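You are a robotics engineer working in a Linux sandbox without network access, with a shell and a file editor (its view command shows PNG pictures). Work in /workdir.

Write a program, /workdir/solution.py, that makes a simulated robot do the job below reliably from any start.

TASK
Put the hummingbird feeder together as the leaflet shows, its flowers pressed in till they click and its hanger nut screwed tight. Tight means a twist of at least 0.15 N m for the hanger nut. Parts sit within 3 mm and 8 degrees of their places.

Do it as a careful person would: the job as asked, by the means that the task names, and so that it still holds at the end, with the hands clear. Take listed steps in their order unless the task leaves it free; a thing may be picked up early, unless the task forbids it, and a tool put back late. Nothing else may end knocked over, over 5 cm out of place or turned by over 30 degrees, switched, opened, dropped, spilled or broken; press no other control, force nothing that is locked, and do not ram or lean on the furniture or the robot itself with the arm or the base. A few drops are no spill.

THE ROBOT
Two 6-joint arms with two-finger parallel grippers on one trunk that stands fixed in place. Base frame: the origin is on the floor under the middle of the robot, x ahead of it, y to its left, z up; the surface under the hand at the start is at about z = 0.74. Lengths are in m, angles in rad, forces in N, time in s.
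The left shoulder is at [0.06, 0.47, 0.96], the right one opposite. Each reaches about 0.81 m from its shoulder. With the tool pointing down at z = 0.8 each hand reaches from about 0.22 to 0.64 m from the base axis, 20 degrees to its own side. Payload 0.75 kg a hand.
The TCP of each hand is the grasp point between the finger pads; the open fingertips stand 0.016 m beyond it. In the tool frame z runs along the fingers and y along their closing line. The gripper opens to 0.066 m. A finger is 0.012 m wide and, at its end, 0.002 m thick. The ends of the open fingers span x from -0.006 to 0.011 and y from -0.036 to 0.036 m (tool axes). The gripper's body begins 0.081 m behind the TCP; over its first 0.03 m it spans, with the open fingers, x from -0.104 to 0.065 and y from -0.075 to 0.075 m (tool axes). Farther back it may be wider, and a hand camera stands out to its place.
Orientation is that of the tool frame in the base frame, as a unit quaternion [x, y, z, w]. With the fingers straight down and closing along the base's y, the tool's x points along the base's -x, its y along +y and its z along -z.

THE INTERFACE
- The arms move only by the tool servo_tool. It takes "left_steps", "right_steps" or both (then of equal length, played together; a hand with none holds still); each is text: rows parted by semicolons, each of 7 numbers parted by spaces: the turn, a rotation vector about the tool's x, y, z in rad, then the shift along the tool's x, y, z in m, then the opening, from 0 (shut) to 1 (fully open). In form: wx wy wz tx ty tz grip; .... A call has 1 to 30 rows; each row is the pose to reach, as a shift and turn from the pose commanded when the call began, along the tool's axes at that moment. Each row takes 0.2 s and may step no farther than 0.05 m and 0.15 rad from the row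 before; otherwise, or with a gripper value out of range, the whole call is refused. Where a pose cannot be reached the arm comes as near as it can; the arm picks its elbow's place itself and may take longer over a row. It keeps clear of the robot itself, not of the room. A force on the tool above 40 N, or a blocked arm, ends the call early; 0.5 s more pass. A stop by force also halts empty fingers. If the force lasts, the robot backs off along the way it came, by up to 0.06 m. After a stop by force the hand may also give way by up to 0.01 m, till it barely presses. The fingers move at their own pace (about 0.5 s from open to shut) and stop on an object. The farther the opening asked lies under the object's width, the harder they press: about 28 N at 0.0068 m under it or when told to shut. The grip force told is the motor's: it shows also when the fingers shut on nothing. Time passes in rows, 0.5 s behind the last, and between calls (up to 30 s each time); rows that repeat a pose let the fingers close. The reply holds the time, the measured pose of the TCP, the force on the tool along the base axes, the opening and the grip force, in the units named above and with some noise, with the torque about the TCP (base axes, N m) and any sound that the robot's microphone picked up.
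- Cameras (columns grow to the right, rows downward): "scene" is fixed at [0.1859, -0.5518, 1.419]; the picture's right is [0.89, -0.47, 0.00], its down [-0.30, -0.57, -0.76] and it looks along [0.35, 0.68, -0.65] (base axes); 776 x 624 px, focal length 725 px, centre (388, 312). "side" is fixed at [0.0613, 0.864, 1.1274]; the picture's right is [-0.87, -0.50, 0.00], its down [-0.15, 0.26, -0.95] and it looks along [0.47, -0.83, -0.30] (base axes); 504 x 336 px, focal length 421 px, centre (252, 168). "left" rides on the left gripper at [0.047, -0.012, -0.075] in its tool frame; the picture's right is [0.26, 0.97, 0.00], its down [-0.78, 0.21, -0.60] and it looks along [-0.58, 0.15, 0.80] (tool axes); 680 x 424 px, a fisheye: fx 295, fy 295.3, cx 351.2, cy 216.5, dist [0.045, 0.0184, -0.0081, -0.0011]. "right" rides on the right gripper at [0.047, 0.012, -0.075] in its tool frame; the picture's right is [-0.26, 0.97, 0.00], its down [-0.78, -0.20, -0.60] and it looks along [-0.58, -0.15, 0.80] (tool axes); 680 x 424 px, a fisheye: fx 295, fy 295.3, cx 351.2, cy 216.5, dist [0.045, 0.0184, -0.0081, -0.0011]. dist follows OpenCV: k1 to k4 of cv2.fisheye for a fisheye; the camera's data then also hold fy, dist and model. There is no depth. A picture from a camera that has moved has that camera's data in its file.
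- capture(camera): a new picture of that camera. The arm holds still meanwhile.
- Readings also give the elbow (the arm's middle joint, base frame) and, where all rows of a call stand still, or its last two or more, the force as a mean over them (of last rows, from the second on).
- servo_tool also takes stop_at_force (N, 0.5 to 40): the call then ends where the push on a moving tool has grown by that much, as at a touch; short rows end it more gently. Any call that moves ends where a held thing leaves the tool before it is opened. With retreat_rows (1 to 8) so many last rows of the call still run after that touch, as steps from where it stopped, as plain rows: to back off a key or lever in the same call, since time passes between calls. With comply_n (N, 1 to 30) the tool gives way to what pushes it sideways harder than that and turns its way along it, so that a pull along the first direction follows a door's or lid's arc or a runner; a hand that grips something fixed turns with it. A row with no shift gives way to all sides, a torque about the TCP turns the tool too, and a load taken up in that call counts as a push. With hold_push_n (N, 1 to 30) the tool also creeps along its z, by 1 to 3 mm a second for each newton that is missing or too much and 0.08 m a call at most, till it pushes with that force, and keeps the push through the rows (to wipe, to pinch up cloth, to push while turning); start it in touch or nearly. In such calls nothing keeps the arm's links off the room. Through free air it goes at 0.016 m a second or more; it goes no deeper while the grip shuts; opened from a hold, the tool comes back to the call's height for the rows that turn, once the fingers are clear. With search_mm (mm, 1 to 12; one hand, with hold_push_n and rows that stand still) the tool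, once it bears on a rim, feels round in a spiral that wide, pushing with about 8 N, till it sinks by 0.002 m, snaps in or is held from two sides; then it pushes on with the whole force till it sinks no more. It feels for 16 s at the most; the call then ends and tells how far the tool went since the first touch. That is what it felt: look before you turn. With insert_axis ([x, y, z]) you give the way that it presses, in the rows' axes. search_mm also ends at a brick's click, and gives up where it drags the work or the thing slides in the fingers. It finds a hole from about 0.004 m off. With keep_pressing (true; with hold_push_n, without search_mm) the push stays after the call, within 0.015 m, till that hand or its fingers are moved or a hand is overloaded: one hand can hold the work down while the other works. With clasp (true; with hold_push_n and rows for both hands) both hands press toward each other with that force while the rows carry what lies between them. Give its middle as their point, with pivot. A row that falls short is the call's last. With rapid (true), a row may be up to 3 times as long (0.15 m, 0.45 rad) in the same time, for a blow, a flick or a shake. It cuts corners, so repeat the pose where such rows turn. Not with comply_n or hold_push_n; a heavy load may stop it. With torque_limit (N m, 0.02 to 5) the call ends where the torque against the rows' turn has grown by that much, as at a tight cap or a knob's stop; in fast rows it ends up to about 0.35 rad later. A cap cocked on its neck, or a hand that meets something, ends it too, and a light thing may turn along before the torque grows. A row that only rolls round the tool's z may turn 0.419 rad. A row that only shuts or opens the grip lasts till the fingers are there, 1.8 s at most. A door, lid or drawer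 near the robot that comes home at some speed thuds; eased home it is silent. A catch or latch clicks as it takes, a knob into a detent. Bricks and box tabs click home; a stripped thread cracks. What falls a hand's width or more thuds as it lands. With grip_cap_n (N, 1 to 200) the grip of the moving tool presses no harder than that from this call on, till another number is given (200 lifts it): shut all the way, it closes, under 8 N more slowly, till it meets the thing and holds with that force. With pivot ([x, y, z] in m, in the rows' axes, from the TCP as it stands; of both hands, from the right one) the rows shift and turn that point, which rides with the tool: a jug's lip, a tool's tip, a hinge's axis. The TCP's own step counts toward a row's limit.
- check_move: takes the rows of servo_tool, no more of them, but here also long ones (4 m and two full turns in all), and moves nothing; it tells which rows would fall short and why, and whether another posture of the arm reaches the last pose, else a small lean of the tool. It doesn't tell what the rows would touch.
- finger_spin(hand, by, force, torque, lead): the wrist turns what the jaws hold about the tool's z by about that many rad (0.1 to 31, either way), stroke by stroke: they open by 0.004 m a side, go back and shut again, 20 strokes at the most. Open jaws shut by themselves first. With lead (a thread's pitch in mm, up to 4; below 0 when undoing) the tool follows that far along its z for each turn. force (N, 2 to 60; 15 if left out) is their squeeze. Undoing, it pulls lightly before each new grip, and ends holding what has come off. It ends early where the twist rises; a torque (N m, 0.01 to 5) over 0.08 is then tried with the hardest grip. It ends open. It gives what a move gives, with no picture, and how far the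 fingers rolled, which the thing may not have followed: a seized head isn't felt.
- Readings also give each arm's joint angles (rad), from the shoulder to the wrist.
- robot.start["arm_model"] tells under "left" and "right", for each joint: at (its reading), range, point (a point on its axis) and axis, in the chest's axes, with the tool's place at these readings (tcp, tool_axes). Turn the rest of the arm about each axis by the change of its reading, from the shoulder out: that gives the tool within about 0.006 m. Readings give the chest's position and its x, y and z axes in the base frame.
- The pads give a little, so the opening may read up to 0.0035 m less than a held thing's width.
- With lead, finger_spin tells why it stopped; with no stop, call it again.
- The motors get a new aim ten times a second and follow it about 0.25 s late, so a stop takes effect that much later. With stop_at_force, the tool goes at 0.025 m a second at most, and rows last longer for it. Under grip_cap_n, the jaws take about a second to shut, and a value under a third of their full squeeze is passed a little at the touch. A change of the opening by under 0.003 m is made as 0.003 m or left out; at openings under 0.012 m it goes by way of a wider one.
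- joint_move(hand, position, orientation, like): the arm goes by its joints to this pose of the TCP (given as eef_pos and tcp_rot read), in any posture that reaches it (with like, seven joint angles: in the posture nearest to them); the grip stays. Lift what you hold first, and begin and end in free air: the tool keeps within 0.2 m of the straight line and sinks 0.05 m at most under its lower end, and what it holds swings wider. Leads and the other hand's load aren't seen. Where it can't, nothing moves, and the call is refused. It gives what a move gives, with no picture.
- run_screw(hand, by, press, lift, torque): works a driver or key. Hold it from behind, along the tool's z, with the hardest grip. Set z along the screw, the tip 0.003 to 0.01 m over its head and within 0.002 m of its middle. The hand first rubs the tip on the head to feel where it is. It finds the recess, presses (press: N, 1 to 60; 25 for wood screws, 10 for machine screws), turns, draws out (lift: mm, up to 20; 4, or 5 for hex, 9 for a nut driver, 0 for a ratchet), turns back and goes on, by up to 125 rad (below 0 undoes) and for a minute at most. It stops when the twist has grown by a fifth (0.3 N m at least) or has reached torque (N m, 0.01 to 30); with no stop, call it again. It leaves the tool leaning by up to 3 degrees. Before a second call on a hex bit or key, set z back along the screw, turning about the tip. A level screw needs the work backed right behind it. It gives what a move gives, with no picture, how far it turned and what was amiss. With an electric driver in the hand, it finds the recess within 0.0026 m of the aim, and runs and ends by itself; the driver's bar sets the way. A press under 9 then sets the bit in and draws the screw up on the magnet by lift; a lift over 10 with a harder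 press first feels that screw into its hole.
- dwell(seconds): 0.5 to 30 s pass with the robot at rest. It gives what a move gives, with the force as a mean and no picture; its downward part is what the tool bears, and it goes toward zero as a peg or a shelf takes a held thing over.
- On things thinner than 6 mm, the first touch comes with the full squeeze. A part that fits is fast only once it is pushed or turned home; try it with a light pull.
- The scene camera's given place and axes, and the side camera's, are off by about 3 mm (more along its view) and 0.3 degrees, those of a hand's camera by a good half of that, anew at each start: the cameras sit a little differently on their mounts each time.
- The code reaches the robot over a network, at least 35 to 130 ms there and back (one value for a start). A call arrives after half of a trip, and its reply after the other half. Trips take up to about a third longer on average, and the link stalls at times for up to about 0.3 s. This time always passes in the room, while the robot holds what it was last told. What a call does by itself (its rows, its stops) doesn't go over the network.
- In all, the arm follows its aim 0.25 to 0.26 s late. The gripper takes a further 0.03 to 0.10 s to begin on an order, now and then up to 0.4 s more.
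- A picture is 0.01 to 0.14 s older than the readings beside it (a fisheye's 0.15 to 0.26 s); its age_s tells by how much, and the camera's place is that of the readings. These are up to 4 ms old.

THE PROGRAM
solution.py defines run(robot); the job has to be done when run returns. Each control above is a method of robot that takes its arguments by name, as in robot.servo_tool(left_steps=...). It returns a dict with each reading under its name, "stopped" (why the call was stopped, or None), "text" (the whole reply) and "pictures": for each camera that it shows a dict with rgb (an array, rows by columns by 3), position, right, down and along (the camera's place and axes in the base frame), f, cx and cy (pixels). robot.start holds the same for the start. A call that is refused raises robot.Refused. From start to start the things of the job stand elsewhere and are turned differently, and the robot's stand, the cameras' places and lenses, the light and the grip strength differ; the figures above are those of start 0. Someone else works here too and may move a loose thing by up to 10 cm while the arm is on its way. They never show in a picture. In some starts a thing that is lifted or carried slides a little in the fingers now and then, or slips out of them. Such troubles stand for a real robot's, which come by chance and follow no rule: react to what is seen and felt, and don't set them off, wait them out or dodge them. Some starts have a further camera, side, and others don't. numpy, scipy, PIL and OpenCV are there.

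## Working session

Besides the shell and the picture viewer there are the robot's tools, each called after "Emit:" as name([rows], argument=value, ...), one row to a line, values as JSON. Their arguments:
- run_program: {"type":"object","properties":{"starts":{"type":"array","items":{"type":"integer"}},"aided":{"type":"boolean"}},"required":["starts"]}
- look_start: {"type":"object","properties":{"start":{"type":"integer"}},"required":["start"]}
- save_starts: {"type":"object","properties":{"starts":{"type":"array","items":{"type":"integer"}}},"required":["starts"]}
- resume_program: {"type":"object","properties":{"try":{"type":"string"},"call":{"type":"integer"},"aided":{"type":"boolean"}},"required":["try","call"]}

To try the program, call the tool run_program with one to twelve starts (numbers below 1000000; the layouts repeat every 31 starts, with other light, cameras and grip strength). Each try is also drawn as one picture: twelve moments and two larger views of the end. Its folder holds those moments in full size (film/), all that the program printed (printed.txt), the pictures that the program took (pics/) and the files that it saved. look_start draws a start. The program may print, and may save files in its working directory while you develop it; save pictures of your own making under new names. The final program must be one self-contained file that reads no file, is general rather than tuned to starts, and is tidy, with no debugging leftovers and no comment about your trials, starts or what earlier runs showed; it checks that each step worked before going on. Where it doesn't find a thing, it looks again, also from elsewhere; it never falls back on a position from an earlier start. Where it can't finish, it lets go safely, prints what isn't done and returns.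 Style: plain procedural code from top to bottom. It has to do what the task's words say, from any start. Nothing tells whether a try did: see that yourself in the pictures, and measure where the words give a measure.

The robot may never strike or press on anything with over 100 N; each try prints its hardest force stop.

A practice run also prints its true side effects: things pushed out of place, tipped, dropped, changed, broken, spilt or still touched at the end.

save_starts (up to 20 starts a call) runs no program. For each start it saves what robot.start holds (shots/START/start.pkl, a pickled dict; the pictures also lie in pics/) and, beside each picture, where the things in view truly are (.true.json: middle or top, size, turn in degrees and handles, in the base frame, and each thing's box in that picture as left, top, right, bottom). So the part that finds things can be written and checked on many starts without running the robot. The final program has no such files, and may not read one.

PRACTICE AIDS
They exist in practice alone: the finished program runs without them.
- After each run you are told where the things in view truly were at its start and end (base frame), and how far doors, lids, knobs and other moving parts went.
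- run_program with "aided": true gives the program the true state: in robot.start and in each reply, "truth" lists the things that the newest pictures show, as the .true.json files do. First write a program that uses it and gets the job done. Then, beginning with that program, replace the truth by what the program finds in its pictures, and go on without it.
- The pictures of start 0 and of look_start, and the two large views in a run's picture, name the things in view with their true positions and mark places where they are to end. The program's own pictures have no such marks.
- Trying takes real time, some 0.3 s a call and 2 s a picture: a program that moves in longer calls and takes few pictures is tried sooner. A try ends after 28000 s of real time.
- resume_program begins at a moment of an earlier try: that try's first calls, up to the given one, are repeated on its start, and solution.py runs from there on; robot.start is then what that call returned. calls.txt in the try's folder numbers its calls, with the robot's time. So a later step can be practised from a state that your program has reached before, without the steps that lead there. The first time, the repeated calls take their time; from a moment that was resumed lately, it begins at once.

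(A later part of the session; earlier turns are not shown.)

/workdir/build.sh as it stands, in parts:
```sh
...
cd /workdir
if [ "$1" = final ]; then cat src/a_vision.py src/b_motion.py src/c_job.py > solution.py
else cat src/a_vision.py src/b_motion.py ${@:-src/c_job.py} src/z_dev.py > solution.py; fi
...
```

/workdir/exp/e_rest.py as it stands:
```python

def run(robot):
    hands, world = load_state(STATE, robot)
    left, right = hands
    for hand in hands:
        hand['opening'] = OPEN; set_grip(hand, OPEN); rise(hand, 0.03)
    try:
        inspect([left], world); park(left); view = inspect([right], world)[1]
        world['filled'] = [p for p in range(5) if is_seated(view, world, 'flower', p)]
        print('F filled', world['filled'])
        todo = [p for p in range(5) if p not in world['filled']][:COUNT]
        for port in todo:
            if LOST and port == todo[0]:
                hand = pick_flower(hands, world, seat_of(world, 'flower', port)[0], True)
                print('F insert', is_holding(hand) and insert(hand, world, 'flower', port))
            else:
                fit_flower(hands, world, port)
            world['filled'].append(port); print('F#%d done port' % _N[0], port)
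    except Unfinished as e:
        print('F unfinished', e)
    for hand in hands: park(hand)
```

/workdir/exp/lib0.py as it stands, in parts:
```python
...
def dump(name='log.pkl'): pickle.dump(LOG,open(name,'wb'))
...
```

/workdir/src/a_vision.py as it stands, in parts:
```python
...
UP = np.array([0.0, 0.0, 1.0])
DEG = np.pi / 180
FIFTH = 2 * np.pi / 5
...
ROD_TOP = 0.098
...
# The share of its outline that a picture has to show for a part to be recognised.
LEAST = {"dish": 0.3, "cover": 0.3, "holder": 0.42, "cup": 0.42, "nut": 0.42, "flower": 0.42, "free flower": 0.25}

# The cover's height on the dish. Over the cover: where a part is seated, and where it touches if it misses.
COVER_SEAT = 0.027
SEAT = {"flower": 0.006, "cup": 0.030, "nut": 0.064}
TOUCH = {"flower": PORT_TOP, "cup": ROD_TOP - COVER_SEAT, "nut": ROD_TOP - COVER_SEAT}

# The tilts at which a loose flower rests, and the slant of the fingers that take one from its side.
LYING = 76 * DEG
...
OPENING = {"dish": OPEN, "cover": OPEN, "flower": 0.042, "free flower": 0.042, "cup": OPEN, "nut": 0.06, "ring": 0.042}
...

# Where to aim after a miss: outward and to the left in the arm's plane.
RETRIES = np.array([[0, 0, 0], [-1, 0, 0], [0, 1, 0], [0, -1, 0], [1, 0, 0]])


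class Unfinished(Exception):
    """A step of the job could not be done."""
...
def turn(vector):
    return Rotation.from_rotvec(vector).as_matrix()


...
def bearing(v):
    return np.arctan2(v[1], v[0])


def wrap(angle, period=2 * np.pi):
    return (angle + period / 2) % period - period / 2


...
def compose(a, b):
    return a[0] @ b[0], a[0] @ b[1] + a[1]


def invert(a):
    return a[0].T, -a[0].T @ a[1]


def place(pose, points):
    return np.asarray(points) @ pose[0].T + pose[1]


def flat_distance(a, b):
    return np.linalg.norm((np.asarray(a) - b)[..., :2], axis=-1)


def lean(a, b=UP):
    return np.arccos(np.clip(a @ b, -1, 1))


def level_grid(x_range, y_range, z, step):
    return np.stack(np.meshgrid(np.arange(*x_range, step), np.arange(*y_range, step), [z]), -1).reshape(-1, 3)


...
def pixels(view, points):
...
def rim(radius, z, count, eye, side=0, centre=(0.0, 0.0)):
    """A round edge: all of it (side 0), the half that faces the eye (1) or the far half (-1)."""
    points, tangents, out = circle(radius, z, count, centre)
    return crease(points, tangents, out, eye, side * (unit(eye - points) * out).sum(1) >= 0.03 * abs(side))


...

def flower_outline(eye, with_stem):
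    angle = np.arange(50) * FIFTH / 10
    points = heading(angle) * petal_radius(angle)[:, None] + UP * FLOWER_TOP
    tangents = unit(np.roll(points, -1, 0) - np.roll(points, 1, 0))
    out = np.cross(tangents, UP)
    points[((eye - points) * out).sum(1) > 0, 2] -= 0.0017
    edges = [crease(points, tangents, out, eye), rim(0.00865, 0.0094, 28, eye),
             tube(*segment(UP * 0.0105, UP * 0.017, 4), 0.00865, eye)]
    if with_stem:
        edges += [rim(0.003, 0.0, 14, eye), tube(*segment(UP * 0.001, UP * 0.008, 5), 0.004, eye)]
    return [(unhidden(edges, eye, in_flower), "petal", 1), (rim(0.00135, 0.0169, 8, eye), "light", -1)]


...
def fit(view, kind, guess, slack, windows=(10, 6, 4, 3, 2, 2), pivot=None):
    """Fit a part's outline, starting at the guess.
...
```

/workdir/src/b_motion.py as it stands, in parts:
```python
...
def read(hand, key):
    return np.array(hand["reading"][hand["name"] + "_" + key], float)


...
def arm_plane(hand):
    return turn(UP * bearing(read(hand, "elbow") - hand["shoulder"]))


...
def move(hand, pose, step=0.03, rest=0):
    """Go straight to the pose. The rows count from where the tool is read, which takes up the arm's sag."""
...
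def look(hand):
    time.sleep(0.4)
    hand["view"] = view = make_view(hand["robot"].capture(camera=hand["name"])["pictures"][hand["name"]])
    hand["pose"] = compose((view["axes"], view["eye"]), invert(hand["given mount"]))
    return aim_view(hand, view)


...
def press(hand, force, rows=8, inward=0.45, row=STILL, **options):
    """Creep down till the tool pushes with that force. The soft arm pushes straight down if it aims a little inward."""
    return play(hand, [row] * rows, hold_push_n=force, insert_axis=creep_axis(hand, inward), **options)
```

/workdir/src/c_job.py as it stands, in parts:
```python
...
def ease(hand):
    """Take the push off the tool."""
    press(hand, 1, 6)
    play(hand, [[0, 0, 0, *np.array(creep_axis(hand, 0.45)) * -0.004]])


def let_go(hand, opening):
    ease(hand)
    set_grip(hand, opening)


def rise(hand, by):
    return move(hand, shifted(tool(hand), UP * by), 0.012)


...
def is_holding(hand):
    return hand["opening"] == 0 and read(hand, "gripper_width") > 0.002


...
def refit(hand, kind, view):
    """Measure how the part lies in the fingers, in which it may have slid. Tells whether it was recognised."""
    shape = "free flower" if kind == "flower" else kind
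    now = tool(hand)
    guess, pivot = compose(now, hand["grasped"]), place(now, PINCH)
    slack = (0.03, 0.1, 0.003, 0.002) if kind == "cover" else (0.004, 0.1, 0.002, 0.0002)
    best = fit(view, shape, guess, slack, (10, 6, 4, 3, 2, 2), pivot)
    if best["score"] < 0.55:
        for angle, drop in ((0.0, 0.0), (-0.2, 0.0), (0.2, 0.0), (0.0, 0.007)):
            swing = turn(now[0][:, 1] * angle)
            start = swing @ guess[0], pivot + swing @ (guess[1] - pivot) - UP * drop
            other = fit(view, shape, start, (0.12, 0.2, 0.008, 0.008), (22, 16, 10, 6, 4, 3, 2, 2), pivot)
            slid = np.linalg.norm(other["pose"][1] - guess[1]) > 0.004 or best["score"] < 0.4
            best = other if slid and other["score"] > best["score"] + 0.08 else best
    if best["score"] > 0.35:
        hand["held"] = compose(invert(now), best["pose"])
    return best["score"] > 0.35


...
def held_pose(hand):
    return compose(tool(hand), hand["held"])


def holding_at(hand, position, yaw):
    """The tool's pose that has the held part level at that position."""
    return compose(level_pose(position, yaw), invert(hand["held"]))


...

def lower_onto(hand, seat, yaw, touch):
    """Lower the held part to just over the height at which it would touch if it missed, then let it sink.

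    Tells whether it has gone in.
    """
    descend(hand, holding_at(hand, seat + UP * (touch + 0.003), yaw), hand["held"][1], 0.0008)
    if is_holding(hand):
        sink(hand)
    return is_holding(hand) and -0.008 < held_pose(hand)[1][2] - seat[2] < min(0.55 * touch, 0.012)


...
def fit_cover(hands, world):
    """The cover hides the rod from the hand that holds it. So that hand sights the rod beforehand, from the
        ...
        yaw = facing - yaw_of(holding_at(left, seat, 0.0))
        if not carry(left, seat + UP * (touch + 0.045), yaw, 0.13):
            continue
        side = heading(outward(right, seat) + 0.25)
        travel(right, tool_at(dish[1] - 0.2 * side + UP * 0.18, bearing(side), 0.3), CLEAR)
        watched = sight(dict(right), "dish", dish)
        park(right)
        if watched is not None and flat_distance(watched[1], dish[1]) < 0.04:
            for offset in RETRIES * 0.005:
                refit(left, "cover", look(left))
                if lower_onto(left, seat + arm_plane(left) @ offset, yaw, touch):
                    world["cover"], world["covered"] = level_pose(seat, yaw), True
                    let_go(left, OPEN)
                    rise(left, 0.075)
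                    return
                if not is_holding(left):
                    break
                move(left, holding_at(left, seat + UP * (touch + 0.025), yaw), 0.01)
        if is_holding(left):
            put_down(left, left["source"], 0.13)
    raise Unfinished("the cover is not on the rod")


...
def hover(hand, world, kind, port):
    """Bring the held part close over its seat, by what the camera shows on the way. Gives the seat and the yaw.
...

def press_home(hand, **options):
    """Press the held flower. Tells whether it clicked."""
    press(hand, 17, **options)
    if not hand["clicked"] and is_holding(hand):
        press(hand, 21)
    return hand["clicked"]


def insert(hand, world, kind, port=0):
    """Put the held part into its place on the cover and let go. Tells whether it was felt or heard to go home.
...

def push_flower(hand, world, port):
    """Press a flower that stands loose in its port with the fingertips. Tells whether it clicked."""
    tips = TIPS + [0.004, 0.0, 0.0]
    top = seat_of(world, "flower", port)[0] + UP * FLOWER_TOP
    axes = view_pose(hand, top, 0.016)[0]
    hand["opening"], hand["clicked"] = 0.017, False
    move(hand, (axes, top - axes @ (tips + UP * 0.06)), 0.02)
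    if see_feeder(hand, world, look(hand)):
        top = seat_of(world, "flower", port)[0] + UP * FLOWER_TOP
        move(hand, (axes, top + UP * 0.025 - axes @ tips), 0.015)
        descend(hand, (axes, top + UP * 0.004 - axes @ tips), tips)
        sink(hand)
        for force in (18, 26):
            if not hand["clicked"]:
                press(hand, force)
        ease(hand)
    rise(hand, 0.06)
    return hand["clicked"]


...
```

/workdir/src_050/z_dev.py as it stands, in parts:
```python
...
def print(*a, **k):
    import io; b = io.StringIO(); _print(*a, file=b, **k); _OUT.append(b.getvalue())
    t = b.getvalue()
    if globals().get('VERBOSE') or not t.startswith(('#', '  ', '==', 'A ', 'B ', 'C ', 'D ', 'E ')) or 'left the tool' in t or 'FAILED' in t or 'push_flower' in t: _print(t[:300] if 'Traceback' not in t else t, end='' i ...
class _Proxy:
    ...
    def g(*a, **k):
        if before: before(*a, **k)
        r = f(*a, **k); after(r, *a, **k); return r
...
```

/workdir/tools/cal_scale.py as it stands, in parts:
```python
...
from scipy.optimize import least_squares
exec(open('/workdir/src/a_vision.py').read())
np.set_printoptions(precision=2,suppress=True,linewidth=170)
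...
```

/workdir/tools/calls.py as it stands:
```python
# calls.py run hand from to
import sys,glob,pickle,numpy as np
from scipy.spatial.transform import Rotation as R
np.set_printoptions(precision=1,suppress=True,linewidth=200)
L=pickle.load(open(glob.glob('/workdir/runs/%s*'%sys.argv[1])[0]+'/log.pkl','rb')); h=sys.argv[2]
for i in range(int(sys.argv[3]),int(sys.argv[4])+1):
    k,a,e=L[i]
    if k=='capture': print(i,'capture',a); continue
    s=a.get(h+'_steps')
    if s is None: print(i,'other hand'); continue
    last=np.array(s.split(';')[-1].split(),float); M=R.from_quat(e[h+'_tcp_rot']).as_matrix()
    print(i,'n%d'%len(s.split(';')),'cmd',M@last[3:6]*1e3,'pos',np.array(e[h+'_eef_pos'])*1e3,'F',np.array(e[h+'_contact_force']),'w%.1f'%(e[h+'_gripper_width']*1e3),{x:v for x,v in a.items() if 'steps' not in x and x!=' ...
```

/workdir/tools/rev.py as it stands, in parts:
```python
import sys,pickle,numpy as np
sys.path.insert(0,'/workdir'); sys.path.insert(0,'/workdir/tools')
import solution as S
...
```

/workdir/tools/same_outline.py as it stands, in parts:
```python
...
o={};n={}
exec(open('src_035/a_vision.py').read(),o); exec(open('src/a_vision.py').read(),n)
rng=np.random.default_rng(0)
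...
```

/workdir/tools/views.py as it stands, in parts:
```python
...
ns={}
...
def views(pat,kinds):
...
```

```bash
cd /workdir && cat > tools/heldset.py <<'EOF'
import sys; sys.path.insert(0,'/workdir/tools')
from views import *
S=[]
for pat in ('035','036','037','038','039','040','044','046','052','053'):
  covers={(run,n):f for run,n,h,f,load,L in views(pat,('cover',))}
  for run,n,h,f,load,L in views(pat,('free flower','flower')):
    P=f['pose']; d=np.linalg.norm(P[1]-f['cam'][1]); T=L[n][2].get('truth') or L[n-1][2].get('truth')
    if not T or d>0.135 or f['score']<.4 or not 0.79<P[1][2]<0.83 or (run,n) not in covers: continue
    t=min([t for t in T if t['name']=='flower port'],key=lambda t:np.linalg.norm(np.array(t['centre'])-P[1]))
    c=[t for t in T if t['name']=='feeder cover']; g=covers[run,n]
    if t['tilt']>40 or not c or g['score']<.4: continue
    C=compose(f['cam'],compose(invert(g['cam']),g['pose'])); c=c[0]
    dy=wrap(bearing(C[0][:,0])-(c['yaw']-18)*DEG,FIFTH)
    true=C[1]+turn(UP*dy)@(np.array(t['centre'])-[*c['centre'][:2],c['foot_top_z'][0]])
    v=load(); m=pixels(v,P[1]+P[0][:,2]*.02).astype(int)
    x0,y0=max(m[0]-90,0),max(m[1]-90,0)
    w={k:(x[y0:y0+180,x0:x0+180].copy() if isinstance(x,np.ndarray) and x.ndim>=2 and x.shape[0]>100 else x) for k,x in v.items()}
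    w['centre']=v['centre']-[x0,y0]
    S.append((pat+run[-3:]+h[0],n,w,P,t['tilt'],f['score'],true))
pickle.dump(S,open('/tmp/held.pkl','wb')); print(len(S)); print(np.bincount([s[4] for s in S]))
EOF
python3 tools/heldset.py && cat > /tmp/t5.py <<'EOF'
import sys; sys.path.insert(0,'/workdir/tools')
from views import *
S=pickle.load(open('/tmp/held.pkl','rb'))
base=ns['flower_outline']
def variant(ch,n):
    def f(eye,with_stem):
        e=base(eye,with_stem); return [e[0],(rim(0.00135,0.0169,n,eye),ch,-1)]
    return f
T=np.array([s[4] for s in S],float); big=T>7
np.set_printoptions(precision=2)
def report(name,P,sc):
    E=np.array([lean(p[0][:,2])/DEG for p in P])
    D=np.array([(place(p,UP*.012)-s[6])@turn(UP*bearing(p[1]-s[2]['eye'])) for p,s in zip(P,S)])*1e3
    print('%-34s tilt rms %.1f/%.1f | small: mean %s sd %s | big: mean %s sd %s | sc %.2f'%(name,np.sqrt(((E-T)[~big]**2).mean()),np.sqrt(((E-T)[big]**2).mean()),D[~big].mean(0),D[~big].std(0),D[big].mean(0),D[big].std(0),np.mean(sc)))
report('logged',[s[3] for s in S],[s[5] for s in S])
for ch,n in (('petal',16),):
  ns['flower_outline']=variant(ch,n)
  for sl in ((0.12,0.1,0.003,0.0002),(0.12,0.1,0.003,0.001),(0.06,0.1,0.003,0.003),(0.12,0.1,0.003,0.003),(0.2,0.2,0.008,0.008)):
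    R=[fit(s[2],'free flower',s[3],sl,(10,6,4,3,2,2),place(s[3],UP*.0225)) for s in S]
    report('%s %d %s'%(ch,n,sl),[r['pose'] for r in R],[r['score'] for r in R])
EOF
python3 /tmp/t5.py
```

```text
201
[26 45 43 16 19 25  5  2  0  3  0  0  7  5  4  0  0  0  1]
logged                             tilt rms 2.2/11.4 | small: mean [-0.22 -0.07  0.54] sd [1.15 0.66 0.8 ] | big: mean [-0.16  0.69 -0.29] sd [1.91 0.73 1.04] | sc 0.68
petal 16 (0.12, 0.1, 0.003, 0.0002) tilt rms 2.3/1.8 | small: mean [-0.37 -0.    0.6 ] sd [1.13 0.67 0.77] | big: mean [ 0.24  0.41 -0.01] sd [0.78 0.63 1.01] | sc 0.69
petal 16 (0.12, 0.1, 0.003, 0.001) tilt rms 2.3/1.4 | small: mean [-0.59 -0.01  0.93] sd [1.13 0.66 0.71] | big: mean [0.08 0.38 0.45] sd [0.85 0.6  0.57] | sc 0.71
petal 16 (0.06, 0.1, 0.003, 0.003) tilt rms 2.2/5.0 | small: mean [-0.62 -0.02  0.99] sd [1.13 0.66 0.73] | big: mean [-0.05  0.46  0.25] sd [0.85 0.58 0.66] | sc 0.71
petal 16 (0.12, 0.1, 0.003, 0.003) tilt rms 2.3/1.4 | small: mean [-0.63 -0.02  1.  ] sd [1.13 0.66 0.73] | big: mean [0.06 0.38 0.63] sd [0.86 0.61 0.45] | sc 0.71
petal 16 (0.2, 0.2, 0.008, 0.008)  tilt rms 2.3/1.9 | small: mean [-0.65 -0.02  1.01] sd [1.13 0.66 0.74] | big: mean [0.07 0.38 0.75] sd [0.96 0.66 0.36] | sc 0.71
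```

```bash
cd /workdir && cat > /tmp/t6.py <<'EOF'
import sys; sys.path.insert(0,'/workdir/tools')
from views import *
S=pickle.load(open('/tmp/held.pkl','rb'))
base=ns['flower_outline']
def f(eye,with_stem):
    e=base(eye,with_stem); return [e[0],(rim(0.00135,0.0169,16,eye),'petal',-1)]
ns['flower_outline']=f
np.set_printoptions(precision=2)
rows=[]
for s in S:
    g=s[3]; piv=place(s[3],UP*.0225)
    a=fit(s[2],'free flower',g,(0.004,.1,.002,.0002),(10,6,4,3,2,2),piv)
    b=fit(s[2],'free flower',g,(0.12,.2,.008,.008),(22,16,10,6,4,3,2,2),piv)
    rows.append((s[4],lean(a['pose'][0][:,2])/DEG,lean(b['pose'][0][:,2])/DEG,lean(a['pose'][0][:,2],b['pose'][0][:,2])/DEG,np.linalg.norm(a['pose'][1]-b['pose'][1])*1e3,a['score'],b['score']))
R=np.array(rows)
for t in sorted(set(R[:,0])):
    r=R[R[:,0]==t]; print('true %2d n%2d tight %.1f loose %.1f+-%.1f | diff %.1f (max %.1f) foot %.1f (max %.1f) | sc %.2f > %.2f  gain min %.2f max %.2f'%(t,len(r),r[:,1].mean(),r[:,2].mean(),r[:,2].std(),r[:,3].mean(),r[:,3].max(),r[:,4].mean(),r[:,4].max(),r[:,5].mean(),r[:,6].mean(),(r[:,6]-r[:,5]).min(),(r[:,6]-r[:,5]).max()))
for r,s in zip(R,S):
    if r[0]<7 and r[3]>5: print(s[0],s[1],r)
EOF
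python3 /tmp/t6.py
```

```text
true  0 n26 tight 0.8 loose 2.8+-0.9 | diff 2.3 (max 4.5) foot 1.1 (max 3.1) | sc 0.67 > 0.73  gain min -0.03 max 0.18
true  1 n45 tight 1.4 loose 3.1+-1.2 | diff 2.6 (max 15.1) foot 1.2 (max 6.0) | sc 0.66 > 0.72  gain min -0.03 max 0.31
true  2 n43 tight 1.0 loose 2.9+-2.0 | diff 2.3 (max 7.6) foot 0.9 (max 3.5) | sc 0.68 > 0.72  gain min -0.05 max 0.16
true  3 n16 tight 1.5 loose 2.6+-1.6 | diff 1.4 (max 5.4) foot 0.8 (max 3.2) | sc 0.65 > 0.68  gain min -0.03 max 0.15
true  4 n19 tight 2.3 loose 4.2+-2.1 | diff 2.2 (max 6.4) foot 1.0 (max 2.7) | sc 0.68 > 0.71  gain min -0.03 max 0.10
true  5 n25 tight 5.0 loose 5.5+-2.1 | diff 0.8 (max 6.3) foot 0.3 (max 3.4) | sc 0.70 > 0.71  gain min -0.03 max 0.15
true  6 n 5 tight 4.5 loose 6.7+-1.7 | diff 2.4 (max 8.4) foot 0.9 (max 3.8) | sc 0.69 > 0.72  gain min -0.01 max 0.14
true  7 n 2 tight 4.6 loose 8.8+-0.1 | diff 4.7 (max 9.1) foot 2.4 (max 4.6) | sc 0.73 > 0.80  gain min -0.03 max 0.19
true  9 n 3 tight 2.7 loose 10.0+-1.5 | diff 7.4 (max 11.2) foot 3.0 (max 4.5) | sc 0.66 > 0.78  gain min 0.00 max 0.22
true 12 n 7 tight 0.3 loose 12.3+-1.3 | diff 12.3 (max 14.2) foot 5.4 (max 6.5) | sc 0.51 > 0.62  gain min 0.07 max 0.15
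true 13 n 5 tight 0.5 loose 13.4+-0.4 | diff 13.5 (max 13.9) foot 5.4 (max 5.6) | sc 0.63 > 0.75  gain min 0.09 max 0.15
true 14 n 4 tight 8.1 loose 15.2+-1.1 | diff 7.3 (max 14.6) foot 2.9 (max 5.8) | sc 0.67 > 0.73  gain min -0.03 max 0.14
true 18 n 1 tight 0.3 loose 20.0+-0.0 | diff 20.3 (max 20.3) foot 8.0 (max 8.0) | sc 0.57 > 0.75  gain min 0.18 max 0.18
035t12r 105 [4.   0.36 5.99 6.35 2.14 0.61 0.63]
035t12r 143 [4.   0.48 5.82 5.43 2.07 0.6  0.7 ]
035t12r 221 [4.   0.43 6.31 6.42 2.68 0.58 0.68]
035t14r 239 [3.   0.16 5.45 5.4  1.97 0.75 0.75]
035t14r 281 [2.   0.31 5.73 5.73 2.07 0.75 0.74]
036t19r 239 [5.   0.9  6.93 6.26 3.37 0.54 0.65]
038t18r 321 [1.   0.63 4.6  5.18 2.21 0.62 0.61]
038t18r 331 [2.   0.42 4.96 5.2  1.91 0.61 0.65]
038t18r 358 [2.   0.93 4.78 5.68 2.29 0.64 0.71]
038t18r 373 [2.   1.43 7.29 5.88 2.37 0.63 0.71]
038t18r 394 [2.   0.28 5.95 5.68 2.3  0.62 0.65]
040t20r 239 [1.   0.52 5.9  6.01 2.53 0.68 0.75]
044t20l 51 [2.   0.32 6.02 6.02 2.68 0.73 0.75]
044t20l 402 [4.   0.68 5.91 5.44 2.08 0.75 0.83]
044t20l 412 [4.   0.29 5.7  5.49 2.25 0.7  0.78]
046t14r 474 [6.   0.25 8.67 8.43 3.79 0.59 0.73]
046t14r 736 [ 1.   14.95  0.44 15.06  6.    0.49  0.8 ]
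052125l 141 [2.   0.89 8.19 7.59 3.53 0.66 0.77]
```

```bash
cd /workdir && python3 - <<'EOF'
import glob,re,numpy as np
P=[]
for d in sorted(glob.glob('runs/04[08]*/dev.txt')+glob.glob('runs/050*/dev.txt')):
    hand='r'
    for l in open(d):
        m=re.match(r'#\d+ locate flower (\w)',l)
        if m: hand=m[1]; k=0
        m=re.match(r'#(\d+)\s+lowered flower (\w+) end \[(.*?)\]',l)
        if m: P.append((hand=='l',m[2]=='True',k,*np.array(m[3].split(),float))); k+=1
P=np.array(P,float)
for h in (0,1):
    Q=P[P[:,0]==h]; print('left' if h else 'right',len(Q),'hit rate',Q[:,1].mean().round(2), 'first', Q[Q[:,2]==0,1].mean().round(2))
    for ok in (1,0):
        q=Q[Q[:,1]==ok]; print(' hit ' if ok else ' miss',len(q),'mean',q[:,3:].mean(0).round(2),'sd',q[:,3:].std(0).round(2))
    xs=np.arange(-3,5.1,1)
    for y in np.arange(3,-3.1,-1):
        print('  y%+d '%y+' '.join('%2d/%-2d'%(((abs(Q[:,3]-x)<=.5)&(abs(Q[:,4]-y)<=.5)&(Q[:,1]==1)).sum(),((abs(Q[:,3]-x)<=.5)&(abs(Q[:,4]-y)<=.5)&(Q[:,1]==0)).sum()) for x in xs).replace(' 0/0 ','  .  '))
    print('      '+' '.join('%+3d  '%x for x in xs))
EOF
```

```text
right 86 hit rate 0.66 first 0.7
 hit  57 mean [1.69 0.04 1.18] sd [0.81 0.74 1.17]
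 miss 29 mean [ 1.5  -0.31  8.49] sd [1.51 0.61 1.31]
  y+3   .     .     .     .     .     .     .     .     .  
  y+2   .     .     .     .    1/0    .     .     .     .  
  y+1   .     .     .    0/1   4/1  10/1   3/0    .     .  
  y+0   .     .     .    2/4  13/9  13/5   7/3   1/1    .  
  y-1  0/1    .     .    1/0   5/1   4/1   3/2    .    0/1 
  y-2   .     .    0/1   1/0   1/0    .     .     .     .  
  y-3   .     .     .     .     .     .     .     .     .  
       -3    -2    -1    +0    +1    +2    +3    +4    +5  
left 21 hit rate 0.76 first 0.75
 hit  16 mean [1.09 0.21 0.74] sd [0.78 0.58 0.84]
 miss 5 mean [-0.04  0.32  7.1 ] sd [0.84 0.53 0.99]
  y+3   .     .     .     .     .     .     .     .     .  
  y+2   .     .     .     .     .     .     .     .     .  
  y+1   .    0/1    .    3/1   3/0    .     .     .     .  
  y+0   .     .     .    1/3   4/2   4/0    .     .     .  
  y-1   .     .     .    1/0   1/0   1/0   1/0    .     .  
  y-2   .     .     .     .     .     .     .     .     .  
  y-3   .     .     .     .     .     .     .     .     .  
       -3    -2    -1    +0    +1    +2    +3    +4    +5  
```

```bash
cd /workdir && cat > /tmp/t7.py <<'EOF'
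import numpy as np
g=np.stack(np.meshgrid(np.arange(-4,4.1,.25),np.arange(-4,4.1,.25)),-1).reshape(-1,2); r=np.linalg.norm(g,axis=1)
def aim(M,play,a,b,c):
    ch=(1+r**2/a)**-2
    for m in M: ch=ch*(1-b*np.exp(-((g-m/play)**2).sum(1)/c))
    return g[np.argmax(ch)]*play
R=np.array([[0,0]]*3+[[-1,0],[0,1],[0,-1],[1,0]]+[[0,0]]*20)*2.
rng=np.random.default_rng(0)
for name,f in [('fixed',lambda M:R[len(M)])]+[((a,b,c),lambda M,a=a,b=b,c=c:aim(M,1.4,a,b,c)) for a,b,c in ((2,.85,1.2),(4,.8,1),(4,.9,2),(8,.8,1),(8,.9,1.5))]:
    s=''
    for bias in (0,2.5,4):
        N=[]
        for _ in range(600):
            t=rng.uniform(0,6.3); hole=rng.normal(0,[1.1,.7])+bias*np.array([np.cos(t),np.sin(t)]); M=[]
            for k in range(20):
                p=f(M)+rng.normal(0,[.8,.5])
                if np.linalg.norm(p-hole-rng.normal(0,.3,2))<1.5: break
                M.append(p+rng.normal(0,.4,2))
            N.append(k+1)
        N=np.array(N); s+=' | bias %.1f mean %.1f >7 %.2f >14 %.2f >19 %.2f'%(bias,N.mean(),(N>7).mean(),(N>14).mean(),(N>19).mean())
    print(name,s)
EOF
python3 /tmp/t7.py
```

```text
fixed  | bias 0.0 mean 2.6 >7 0.06 >14 0.03 >19 0.03 | bias 2.5 mean 10.0 >7 0.42 >14 0.35 >19 0.32 | bias 4.0 mean 17.4 >7 0.83 >14 0.82 >19 0.81
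(2, 0.85, 1.2)  | bias 0.0 mean 2.3 >7 0.05 >14 0.01 >19 0.01 | bias 2.5 mean 7.4 >7 0.41 >14 0.12 >19 0.07 | bias 4.0 mean 14.5 >7 0.84 >14 0.55 >19 0.39
(4, 0.8, 1)  | bias 0.0 mean 2.1 >7 0.04 >14 0.01 >19 0.00 | bias 2.5 mean 7.6 >7 0.41 >14 0.14 >19 0.07 | bias 4.0 mean 14.6 >7 0.84 >14 0.58 >19 0.42
(4, 0.9, 2)  | bias 0.0 mean 2.7 >7 0.07 >14 0.04 >19 0.03 | bias 2.5 mean 6.5 >7 0.32 >14 0.09 >19 0.07 | bias 4.0 mean 12.2 >7 0.76 >14 0.37 >19 0.21
(8, 0.8, 1)  | bias 0.0 mean 2.3 >7 0.04 >14 0.01 >19 0.01 | bias 2.5 mean 6.9 >7 0.34 >14 0.11 >19 0.06 | bias 4.0 mean 13.1 >7 0.76 >14 0.46 >19 0.29
(8, 0.9, 1.5)  | bias 0.0 mean 2.5 >7 0.07 >14 0.03 >19 0.02 | bias 2.5 mean 6.9 >7 0.34 >14 0.11 >19 0.07 | bias 4.0 mean 11.7 >7 0.70 >14 0.36 >19 0.20
```

```bash
cd /workdir && python3 - <<'EOF'
def sub(path, old, new):
    s=open(path).read(); assert s.count(old)==1,(path,old,s.count(old)); open(path,'w').write(s.replace(old,new))
A,B,C='src/a_vision.py','src/b_motion.py','src/c_job.py'
sub(A,'''(rim(0.00135, 0.0169, 8, eye), "light", -1)]''','''(rim(0.00135, 0.0169, 16, eye), "petal", -1)]''')
sub(A,'''
# Where to aim after a miss: outward and to the left in the arm's plane.
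RETRIES = np.array([[0, 0, 0], [-1, 0, 0], [0, 1, 0], [0, -1, 0], [1, 0, 0]])
''','')
sub(A,'''# The cover's height on the dish. Over the cover: where a part is seated, and where it touches if it misses.''','''# The cover's height on the dish. Over the cover: where a part is seated, and where it touches if it misses.
# How far off a part may come down and still go in.''')
sub(A,'''"nut": ROD_TOP - COVER_SEAT}
''','''"nut": ROD_TOP - COVER_SEAT}
PLAY = {"cover": 0.004, "flower": 0.0014, "cup": 0.002, "nut": 0.0025}
''')
sub(C,'''    if best["score"] < 0.55:
        for angle, drop in ((0.0, 0.0), (-0.2, 0.0), (0.2, 0.0), (0.0, 0.007)):
            swing = turn(now[0][:, 1] * angle)
            start = swing @ guess[0], pivot + swing @ (guess[1] - pivot) - UP * drop
            other = fit(view, shape, start, (0.12, 0.2, 0.008, 0.008), (22, 16, 10, 6, 4, 3, 2, 2), pivot)
            slid = np.linalg.norm(other["pose"][1] - guess[1]) > 0.004 or best["score"] < 0.4
            best = other if slid and other["score"] > best["score"] + 0.08 else best
''','''    for angle, drop in ((0.0, 0.0), (-0.2, 0.0), (0.2, 0.0), (0.0, 0.007)):
        swing = turn(now[0][:, 1] * angle)
        start = swing @ guess[0], pivot + swing @ (guess[1] - pivot) - UP * drop
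        other = fit(view, shape, start, (0.12, 0.2, 0.008, 0.008), (22, 16, 10, 6, 4, 3, 2, 2), pivot)
        axes, position = other["pose"]
        slid = np.linalg.norm(position - guess[1]) > 0.004 or lean(axes[:, 2], guess[0][:, 2]) > 0.1
        if (slid or best["score"] < 0.4) and other["score"] > best["score"] + 0.05:
            best = other
''')
sub(C,'''def lower_onto(hand, seat, yaw, touch):''','''def next_aim(kind, misses):
    """Where the hole most likely is, given the offsets at which the part has missed it."""
    grid = level_grid((-4, 4.1), (-4, 4.1), 0.0, 0.25)
    chance = (1 + flat_distance(grid, 0.0) ** 2 / 4) ** -2
    for miss in misses:
        chance *= 1 - 0.8 * np.exp(-flat_distance(grid, miss / PLAY[kind]) ** 2 / 1.2)
    return grid[np.argmax(chance)] * PLAY[kind]


def lower_onto(hand, seat, yaw, touch):''')
sub(C,'''            for offset in RETRIES * 0.005:
                refit(left, "cover", look(left))
                if lower_onto(left, seat + arm_plane(left) @ offset, yaw, touch):
''','''            misses = []
            while len(misses) < 8:
                refit(left, "cover", look(left))
                if lower_onto(left, seat + next_aim("cover", misses), yaw, touch):
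''')
sub(C,'''                    break
                move(left, holding_at(left, seat + UP * (touch + 0.025), yaw), 0.01)
''','''                    break
                misses.append(held_pose(left)[1] - seat)
                move(left, holding_at(left, seat + UP * (touch + 0.025), yaw), 0.01)
''')
s=open(C).read()
a=s.index('def press_home'); b=s.index('def push_flower')
s=s[:a]+'''def press_home(hand, forces):
    """Press a flower ever harder till it clicks, then take the push off. Tells whether it clicked."""
    hand["clicked"] = False
    for force in forces:
        if not hand["clicked"]:
            press(hand, force)
    ease(hand)
    return hand["clicked"]


def insert(hand, world, kind, port=0):
    """Put the held part into its place on the cover and let go. Tells whether it was felt or heard to go home.

    The arm drifts outward as it sinks, so it aims that much short, and it gives outward again once it touches.
    """
    drift, give, misses = np.array([0.0012, 0.0, 0.0]), np.array([0.0012, 0.0, 0.0]), []
    while len(misses) < 24:
        found = hover(hand, world, kind, port)
        if found is None:
            return False
        (seat, yaw), aim = found, next_aim(kind, misses)
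        is_in = lower_onto(hand, seat + arm_plane(hand) @ (aim - drift), yaw, TOUCH[kind] - SEAT[kind])
        if is_in or not is_holding(hand):
            is_in = is_in and (kind != "flower" or press_home(hand, (17, 21)))
            let_go(hand, OPENING[kind])
            rise(hand, 0.05)
            return is_in
        misses.append((held_pose(hand)[1] - seat) @ arm_plane(hand) - give)
        drift += np.clip(misses[-1] - aim, -0.003, 0.003) * [0.4, 0.4, 0.0]
        ease(hand)
        rise(hand, 0.02)
    raise Unfinished(f"the {kind} would not go into its place")


'''+s[b:]
open(C,'w').write(s)
EOF
grep -n "clicked" src/*.py; python3 - <<'EOF'
import pickle,numpy as np
np.set_printoptions(precision=1,suppress=True,linewidth=200)
L=pickle.load(open('/workdir/runs/054_start152/log.pkl','rb'))
for i in range(221,242):
    k,a,e=L[i]; T=e.get('truth') or []
    if k=='capture': continue
    h='left' if 'left_steps' in a else 'right'
    f=[t for t in T if t['name']=='feeder dish']
    print(i,h,np.array(e[h+'_eef_pos'])*1e3,np.array(e[h+'_contact_force']),e[h+'_torque'][2],f and (f[0]['centre'],f[0]['yaw']),{x:v for x,v in a.items() if 'steps' not in x and x!='insert_axis'},(e['stopped'] or '')[:60])
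EOF
```

```text
Bash has exited with returncode 1 and with the message: 'Shell command timed out.'.
```

```bash

```

```text
(no output)
```

```bash
cd /workdir; grep -n "clicked\|next_aim\|RETRIES" src/*.py; ps aux | grep python | head
```

```text
src/b_motion.py:8:            "tilt": np.zeros(3), "lift": 0.0, "slack": np.zeros(3), "clicked": False}
src/b_motion.py:87:    hand["clicked"] |= "snap" in reply["text"] or "click" in reply["text"]
src/c_job.py:287:def next_aim(kind, misses):
src/c_job.py:480:                if lower_onto(left, seat + next_aim("cover", misses), yaw, touch):
src/c_job.py:573:    """Press a flower ever harder till it clicks, then take the push off. Tells whether it clicked."""
src/c_job.py:574:    hand["clicked"] = False
src/c_job.py:576:        if not hand["clicked"]:
src/c_job.py:579:    return hand["clicked"]
src/c_job.py:592:        (seat, yaw), aim = found, next_aim(kind, misses)
src/c_job.py:607:    """Press a flower that stands loose in its port with the fingertips. Tells whether it clicked."""
src/c_job.py:611:    hand["opening"], hand["clicked"] = 0.017, False
src/c_job.py:619:            if not hand["clicked"]:
src/c_job.py:623:    return hand["clicked"]
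src/c_job.py:639:    """A flower that has not clicked is pressed again if it stands in the port, and searched for if it doesn't."""
src/c_job.py:652:    raise Unfinished("a flower has not clicked into its port")
src/z_dev.py:53:        h['robot'] = robot; h.setdefault('opening', h.get('grip', 1) * 0.066); h.setdefault('slack', np.zeros(3)); h.setdefault('clicked', False)
agent    10401  0.0  0.0   4320  2620 ?        S    10:58   0:00 grep python
```

```bash
cd /workdir && cat > tools/sub.py <<'EOF'
A,B,C='/workdir/src/a_vision.py','/workdir/src/b_motion.py','/workdir/src/c_job.py'
def sub(path, old, new):
    s=open(path).read(); assert s.count(old)==1,(path,old,s.count(old)); open(path,'w').write(s.replace(old,new))
EOF
cat > /tmp/ed.py <<'EOF'
import sys; sys.path.insert(0,'/workdir/tools')
from sub import *
sub(C,'''    """Press a flower ever harder till it clicks, then take the push off. Tells whether it clicked."""
    hand["clicked"] = False
    for force in forces:
        if not hand["clicked"]:
            press(hand, force)
    ease(hand)
''','''    """Press a flower ever harder till it clicks. Tells whether it has."""
    for force in forces:
        if not hand["clicked"]:
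            press(hand, force)
''')
sub(C,'''        (seat, yaw), aim = found, next_aim(kind, misses)
''','''        (seat, yaw), aim = found, next_aim(kind, misses)
        hand["clicked"] = False
''')
sub(C,'''        for force in (18, 26):
            if not hand["clicked"]:
                press(hand, force)
''','''        press_home(hand, (18, 26))
''')
EOF
timeout 20 python3 /tmp/ed.py; cat > tools/seq.py <<'EOF'
import pickle,sys,glob,numpy as np
np.set_printoptions(precision=1,suppress=True,linewidth=200)
L=pickle.load(open(glob.glob('/workdir/runs/%s*'%sys.argv[1])[0]+'/log.pkl','rb'))
for i in range(int(sys.argv[2]),int(sys.argv[3])):
    k,a,e=L[i]; T=e.get('truth') or []
    if k=='capture': continue
    h='left' if 'left_steps' in a else 'right'
    f=[t for t in T if t['name']=='feeder dish']
    print(i,h,np.array(e[h+'_eef_pos'])*1e3,np.array(e[h+'_contact_force']),e[h+'_torque'][2],f and (f[0]['centre'],f[0]['yaw']),{x:v for x,v in a.items() if 'steps' not in x and x!='insert_axis'},(e['stopped'] or '')[:60])
EOF
timeout 60 python3 tools/seq.py 054 221 242 </dev/null
```

```text
222 left [319.9 -10.5 862.7] [0.1 1.2 0.6] -0.09 ([0.317, -0.013, 0.789], -121.0) {} 
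223 left [322.1  -6.9 878.4] [-0.6 -0.3 -4.5] 0.07 ([0.317, -0.013, 0.789], -121.0) {} 
224 left [324.   -9.4 878.2] [0.2 0.  2.7] 0.08 ([0.317, -0.013, 0.789], -121.0) {} 
225 left [322.3  -6.6 871.5] [-4.6  8.4 -0.4] 0.08 ([0.317, -0.013, 0.789], -121.0) {} 
226 left [322.5  -9.1 869.3] [  7.9 -13.4  -1.4] 0.05 ([0.317, -0.013, 0.789], -121.0) {} 
227 left [322.4  -9.8 870.2] [  6.9 -14.1   0.4] 0.09 ([0.316, -0.014, 0.789], -122.0) {} 
228 left [321.6  -8.5 869.7] [  6.3 -10.4  11.2] 0.02 ([0.316, -0.013, 0.789], -122.0) {'hold_push_n': 18} 
229 left [318.9 -10.7 868.3] [0.  2.1 0.2] -0.15 ([0.316, -0.013, 0.789], -118.0) {'hold_push_n': 18, 'torque_limit': 0.1} stopped in row 13 (left hand): the torque grew by the amount
230 left [318.7 -10.8 868.1] [ 4.  -5.2 25.2] -0.14 ([0.316, -0.013, 0.789], -118.0) {'hold_push_n': 25} 
231 left [318.7 -11.3 867.7] [-1.5  2.3  0.3] -0.08 ([0.317, -0.013, 0.789], -119.0) {'hold_push_n': 25, 'torque_limit': 0.29} stopped in row 5 (left hand): the torque grew by the amount 
232 left [319.  -11.5 867.7] [ 3.  -7.3  4.8] -0.04 ([0.317, -0.014, 0.789], -119.0) {'hold_push_n': 1} 
233 left [319.  -11.5 867.7] [-0.6  2.3 -0.1] -0.09 ([0.317, -0.014, 0.789], -119.0) {} 
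234 left [320.4 -13.3 871.7] [ 4.  -6.2  3.4] -0.13 ([0.305, 0.0, 0.789], -119.0) {} 
235 left [318.2  -8.9 915.6] [ 0.2 -0.3 -4.4] 0.08 ([0.304, 0.001, 0.789], -118.0) {} 
236 left [ 286.4  421.4 1004.1] [ 5.8 -1.2  2.8] -0.11 ([0.304, 0.001, 0.789], -118.0) {} 
237 right [321.5 -15.5 933.2] [-4.6 -8.6 -0.6] -0.11 ([0.304, 0.001, 0.789], -118.0) {} 
239 right [296.5  12.2 934. ] [ -5.2 -12.5  -2.1] 0.1 ([0.304, 0.001, 0.789], -118.0) {} 
240 right [300.9   9.8 903.3] [0.4 1.4 2.9] 0.09 ([0.304, 0.001, 0.789], -118.0) {} 
241 right [300.9   8.1 900.3] [-2.9 -6.3  0.2] 0.13 ([0.304, 0.001, 0.789], -118.0) {} 
```

```bash
cd /workdir && cat > tools/jumps.py <<'EOF'
import pickle,sys,glob,numpy as np
np.set_printoptions(precision=1,suppress=True,linewidth=200)
for pat in sys.argv[1:]:
  for d in sorted(glob.glob('/workdir/runs/%s*'%pat)):
    try: L=pickle.load(open(d+'/log.pkl','rb'))
    except Exception: continue
    prev=None; n=0; out=''
    for i,(k,a,e) in enumerate(L):
        T=e.get('truth') or []; f=[t for t in T if t['name']=='feeder dish']; u=[t for t in T if t['name']=='hanger nut']
        if not f or not u or u[0]['centre'][2]<.84 or k!='servo_tool': continue
        h='left' if 'left_steps' in a else 'right'; c=np.array(f[0]['centre']); last=np.array(a[h+'_steps'].split(';')[-1].split(),float)
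        n+='torque_limit' in a
        if prev is not None and np.linalg.norm(c-prev)>.0035: out+=' | %d stroke %d %s %s grip%.2f w%.1f>%.1f %s'%(i,n,h[0],(c-prev)[:2]*1e3,last[6],w*1e3,e[h+'_gripper_width']*1e3,a.get('hold_push_n',''))
        prev=c; w=e[h+'_gripper_width']
    print(d[14:],n,out)
EOF
timeout 120 python3 tools/jumps.py 033 035 036 040 054 </dev/null
```

```text
033_start6 13 
033_start7 13  | 534 stroke 13 l [-2.  3.] grip0.64 w0.0>41.9 
033_start8 13  | 569 stroke 11 l [-1.  4.] grip0.64 w0.0>41.9 
033_start9 14 
035_start10 13 
035_start11 13 
035_start12 13 
035_start13 14  | 544 stroke 14 l [-3.  4.] grip0.64 w3.6>41.6 
035_start14 14  | 589 stroke 14 r [  0. -16.] grip0.64 w0.1>41.0 
035_start15 14 
035_start16 14 
035_start17 13  | 575 stroke 13 l [-5.  5.] grip0.64 w0.0>42.5 
036_start18 0 
036_start19 13 
040_start18 14 
040_start20 14 
054_start152 13  | 234 stroke 13 l [-12.  14.] grip0.64 w0.0>41.4 
```

```bash
cd /workdir && cat > exp/state.py <<'EOF'
STATE = '/workdir/runs/050_start153/fit_cover.pkl'
COUNT, LOST = 5, True
EOF
timeout 60 ./build.sh src/c_job.py exp/state.py exp/e_rest.py
```

```text
1659 solution.py
```

Emit:
resume_program(try="050_start153", call=121, aided=true)

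```text
start 153: the program ran to its end; ended at 584 s after 255 calls; force stops 0; side effects: none; picture: runs/055_start153/film.png
truly, at the start (base frame, m): feeder dish middle [0.454, 0.103, 0.789], turned -89.0 degrees; feeder cover middle [0.458, 0.369, 0.755], turned -78.0 degrees; ant moat cup middle [0.613, -0.058, 0.754], turned -111.0 degrees; flower port middle [0.483, -0.086, 0.761], turned -90.0 degrees; flower port middle [0.483, -0.133, 0.761], turned -90.0 degrees; flower port middle [0.483, -0.18, 0.761], turned -90.0 degrees; flower port middle [0.483, -0.227, 0.761], turned -90.0 degrees; flower port middle [0.483, -0.274, 0.761], turned -90.0 degrees; hanger nut middle [0.602, -0.212, 0.766], turned -118.0 degrees; flower holder middle [0.483, -0.18, 0.749], turned -90.0 degrees
truly, at the end (base frame, m): feeder dish middle [0.323, 0.004, 0.789], turned -101.0 degrees; feeder cover middle [0.322, 0.003, 0.782], turned -124.0 degrees; ant moat cup middle [0.613, -0.058, 0.754], turned -111.0 degrees; flower port middle [0.341, -0.048, 0.784], turned 93.0 degrees; flower port middle [0.376, 0.005, 0.784], turned -54.0 degrees; flower port middle [0.337, 0.055, 0.784], turned -53.0 degrees; flower port middle [0.278, 0.033, 0.784], turned -53.0 degrees; flower port middle [0.28, -0.03, 0.784], turned -52.0 degrees; hanger nut middle [0.602, -0.212, 0.766], turned -118.0 degrees; flower holder middle [0.479, -0.183, 0.749], turned -90.0 degrees
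F filled []
F#22 found right [316.2  51.5 793. ] tilt 1 stem -96 true [323.  45. 778.] tilt0
F#41 grasp True w22.8 yaw 64 tilt 10 F[-5.  -9.5  1.9] true [323.  44. 778.] tilt1
F#53 laid yaw -86 tilt -26 true [ 450. -435.  733.] tilt76
F#57 found right [ 449.3 -435.   749.1] tilt 73 stem 91 true [ 450. -435.  733.] tilt76
F#68 grasp True w22.8 yaw 91 tilt 50 F[ 3.1 -1.1 -0.4] true [ 450. -435.  734.] tilt78
F insert True
F#94 done port 0
F#128 done port 1
F#165 done port 2
F#197 done port 3
F#252 done port 4
END rel -17 dish -101
```

```bash
cd /workdir; grep -v "seated?\|locate" runs/055_start153/dev.txt | cut -c1-150
```

```text
   [3 servo_tool] heard: thud
   [5 servo_tool] left hand out of reach, approached as far as the arm can: row 14 (row 14: the arm would meet the other arm; short by 0.008 m and 0.0
F filled []
F#22 found right [316.2  51.5 793. ] tilt 1 stem -96 true [323.  45. 778.] tilt0
#40  reach free flower tilt 10 [ 2.4 -0.   9.3] sc 0.78
F#41 grasp True w22.8 yaw 64 tilt 10 F[-5.  -9.5  1.9] true [323.  44. 778.] tilt1
F#53 laid yaw -86 tilt -26 true [ 450. -435.  733.] tilt76
F#57 found right [ 449.3 -435.   749.1] tilt 73 stem 91 true [ 450. -435.  733.] tilt76
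#67  reach free flower tilt 50 [ 2.  -1.6  8.5] sc 0.70
F#68 grasp True w22.8 yaw 91 tilt 50 F[ 3.1 -1.1 -0.4] true [ 450. -435.  734.] tilt78
#72  refit flower w22.8 True d[ 0.5 -0.5  0.1] rot[ 0.8  0.  -1.6] sc 0.77 / cover 0.65
#74  refit flower w22.8 True d[-0.2  1.7 -3.3] rot[-3.1 -5.4 -4.1] sc 0.67 / cover 0.28
   [76 servo_tool] right hand out of reach, approached as far as the arm can: row 2 (row 2: the arm is stretched; short by 0.015 m and 0.052 rad)
#77  refit flower w22.8 True d[ 0.5 -0.5  0.1] rot[ 0.9  0.  -1.8] sc 0.75 / cover 0.69
#79  refit flower w22.8 True d[ 2.9  1.4 -1.7] rot[-3.2  3.8 -3.2] sc 0.72 / cover 0.22
#82  refit flower w22.8 True d[ 0.4 -0.5  0. ] rot[ 0.7  0.  -1.4] sc 0.73 / cover 0.73
#84  refit flower w22.8 True d[ 0.4 -0.5  0. ] rot[ 1.   0.  -2.1] sc 0.78 / cover 0.62
#84  hover est [-2.2 -1.7 33.3] tilt 0.8 true [-2.7 -1.8 34. ] tilt 3 ERR flower [ 0.5  0.  -0.7]
#89  lowered flower True end [ 0.2 -0.2 -1.2]
   [90 servo_tool] heard: snap
F insert True
F#94 done port 0
#107  reach flower tilt 10 [2.9 1.  8.7] sc 0.78
#110  refit flower w23.2 True d[ 0.2 -0.5 -0.1] rot[-0.   0.1 -0. ] sc 0.80 / cover 
#113  refit flower w23.2 True d[ 0.2 -0.6 -0. ] rot[0.1 0.1 0.2] sc 0.72 / cover 0.76
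#115  refit flower w23.2 True d[ 0.2 -0.5 -0.1] rot[0.  0.1 0.1] sc 0.79 / cover 0.64
#115  hover est [ 0.1  0.9 31.4] tilt 0.2 true [-0.8  1.5 30. ] tilt 4 ERR flower [ 0.9 -0.6  1.4]
#123  lowered flower True end [1.7 0.6 1.2]
   [124 servo_tool] heard: snap
F#128 done port 1
#139  reach flower tilt 12 [2.2 0.  9.9] sc 0.73
#142  refit flower w22.8 True d[ 0.3 -0.1 -0. ] rot[0.  0.  0.1] sc 0.77 / cover 
#145  refit flower w22.8 True d[ 0.3 -0.2 -0. ] rot[0.1 0.  0.6] sc 0.76 / cover 0.72
#147  refit flower w22.8 True d[ 0.3 -0.1 -0. ] rot[-0.   0.1 -0. ] sc 0.82 / cover 0.58
#147  hover est [ 0.6  3.  30.1] tilt 0.6 true [-0.   2.4 29. ] tilt 1 ERR flower [0.7 0.6 1.1]
#160  lowered flower True end [1.4 1.6 1.5]
   [161 servo_tool] heard: snap
F#165 done port 2
#177  reach flower tilt 7 [ 2.7 -0.6  8.5] sc 0.76
#180  refit flower w23.2 True d[ 0.8 -0.3 -0.1] rot[-0.   0.1 -0.1] sc 0.75 / cover 
#183  refit flower w22.8 True d[ 0.8 -0.2 -0.2] rot[0.3 0.  2.3] sc 0.75 / cover 0.73
#185  refit flower w22.8 True d[ 0.8 -0.2 -0.1] rot[0.3 0.1 2.5] sc 0.75 / cover 0.62
#185  hover est [ 0.9 -0.2 33.1] tilt 0.5 true [ 0.5 -0.8 31. ] tilt 2 ERR flower [0.4 0.6 2.1]
#192  lowered flower True end [ 1.6 -0.2  1.9]
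   [193 servo_tool] heard: snap
F#197 done port 3
#209  reach flower tilt 8 [2.5 0.4 7.6] sc 0.79
#212  refit flower w23.2 True d[-0.6 -0.5 -0.1] rot[0.  0.1 0.4] sc 0.83 / cover 
#215  refit flower w23.2 True d[-0.6 -0.5  0. ] rot[0.1 0.1 1.2] sc 0.76 / cover 0.78
#217  refit flower w23.2 True d[-0.7 -0.4 -0.1] rot[0.1 0.1 0.6] sc 0.76 / cover 0.63
#217  hover est [ 2.1 -0.  33.4] tilt 0.5 true [ 1.2 -0.8 33. ] tilt 1 ERR flower [0.9 0.7 0.4]
#230  lowered flower False end [ 2.9 -1.5  7.5]
#235  refit flower w23.2 True d[-0.7 -0.4 -0.1] rot[0.1 0.1 0.4] sc 0.79 / cover 0.61
#235  hover est [ 4.2 -0.6 34.1] tilt 0.5 true [ 3.4 -0.8 34. ] tilt 1 ERR flower [0.8 0.2 0.1]
#247  lowered flower True end [0.3 0.8 0.5]
   [248 servo_tool] heard: snap
F#252 done port 4
END rel -17 dish -101
```

```bash
cd /workdir && timeout 100 python3 tools/ov.py 055 view/a.png 2 1 - 72 74 79 84 </dev/null; timeout 60 python3 tools/calls.py 055 right 69 85 </dev/null
```

```text
69 n4 cmd [  4.2 -39.6  33.3] pos [ 454.8 -495.1  790.8] F [-0.4  0.6 -5.1] w22.8  
70 n5 cmd [ -0.1   0.1 110.3] pos [ 455.9 -496.   901.7] F [ 0.4  0.4 -4.2] w22.8  
71 n19 cmd [ 140.6   58.6 -443. ] pos [388.7 -37.3 890.5] F [-9.1 -9.3 -0.7] w22.8  
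72 capture {'camera': 'right'}
73 n3 cmd [-32.5  14.3 -30.5] pos [356.5 -31.1 840.5] F [10.1 10.6 -3. ] w22.8  
74 capture {'camera': 'right'}
75 n3 cmd [ 1.8  1.4 63.2] pos [355.8 -30.4 901.4] F [ 0.6  0.8 -5.1] w22.8  
76 n2 cmd [ 41.4  -0.9 -10.9] pos [386.6 -30.6 909.6] F [-9.4 -9.2 -0.9] w22.8  
77 capture {'camera': 'right'}
78 n3 cmd [-25.4   8.6 -54.6] pos [355.9 -26.8 840.5] F [10.  11.4 -3.3] w22.8  
79 capture {'camera': 'right'}
80 n3 cmd [ 1.9  2.1 64.2] pos [355.7 -27.4 903.6] F [ 1.6  1.2 -3.9] w22.8  
81 n2 cmd [30.5 -1.4 -7.8] pos [385.  -24.2 908.7] F [-11.3 -11.1  -1.8] w22.8  
82 capture {'camera': 'right'}
83 n4 cmd [-45.4 -15.5 -60.3] pos [349.5 -40.  837. ] F [10.4 11.8 -2.3] w22.8  
84 capture {'camera': 'right'}
85 n3 cmd [  0.9  -1.2 -22.2] pos [349.5 -36.5 828.4] F [0.8 1.  2.7] w22.8  
```

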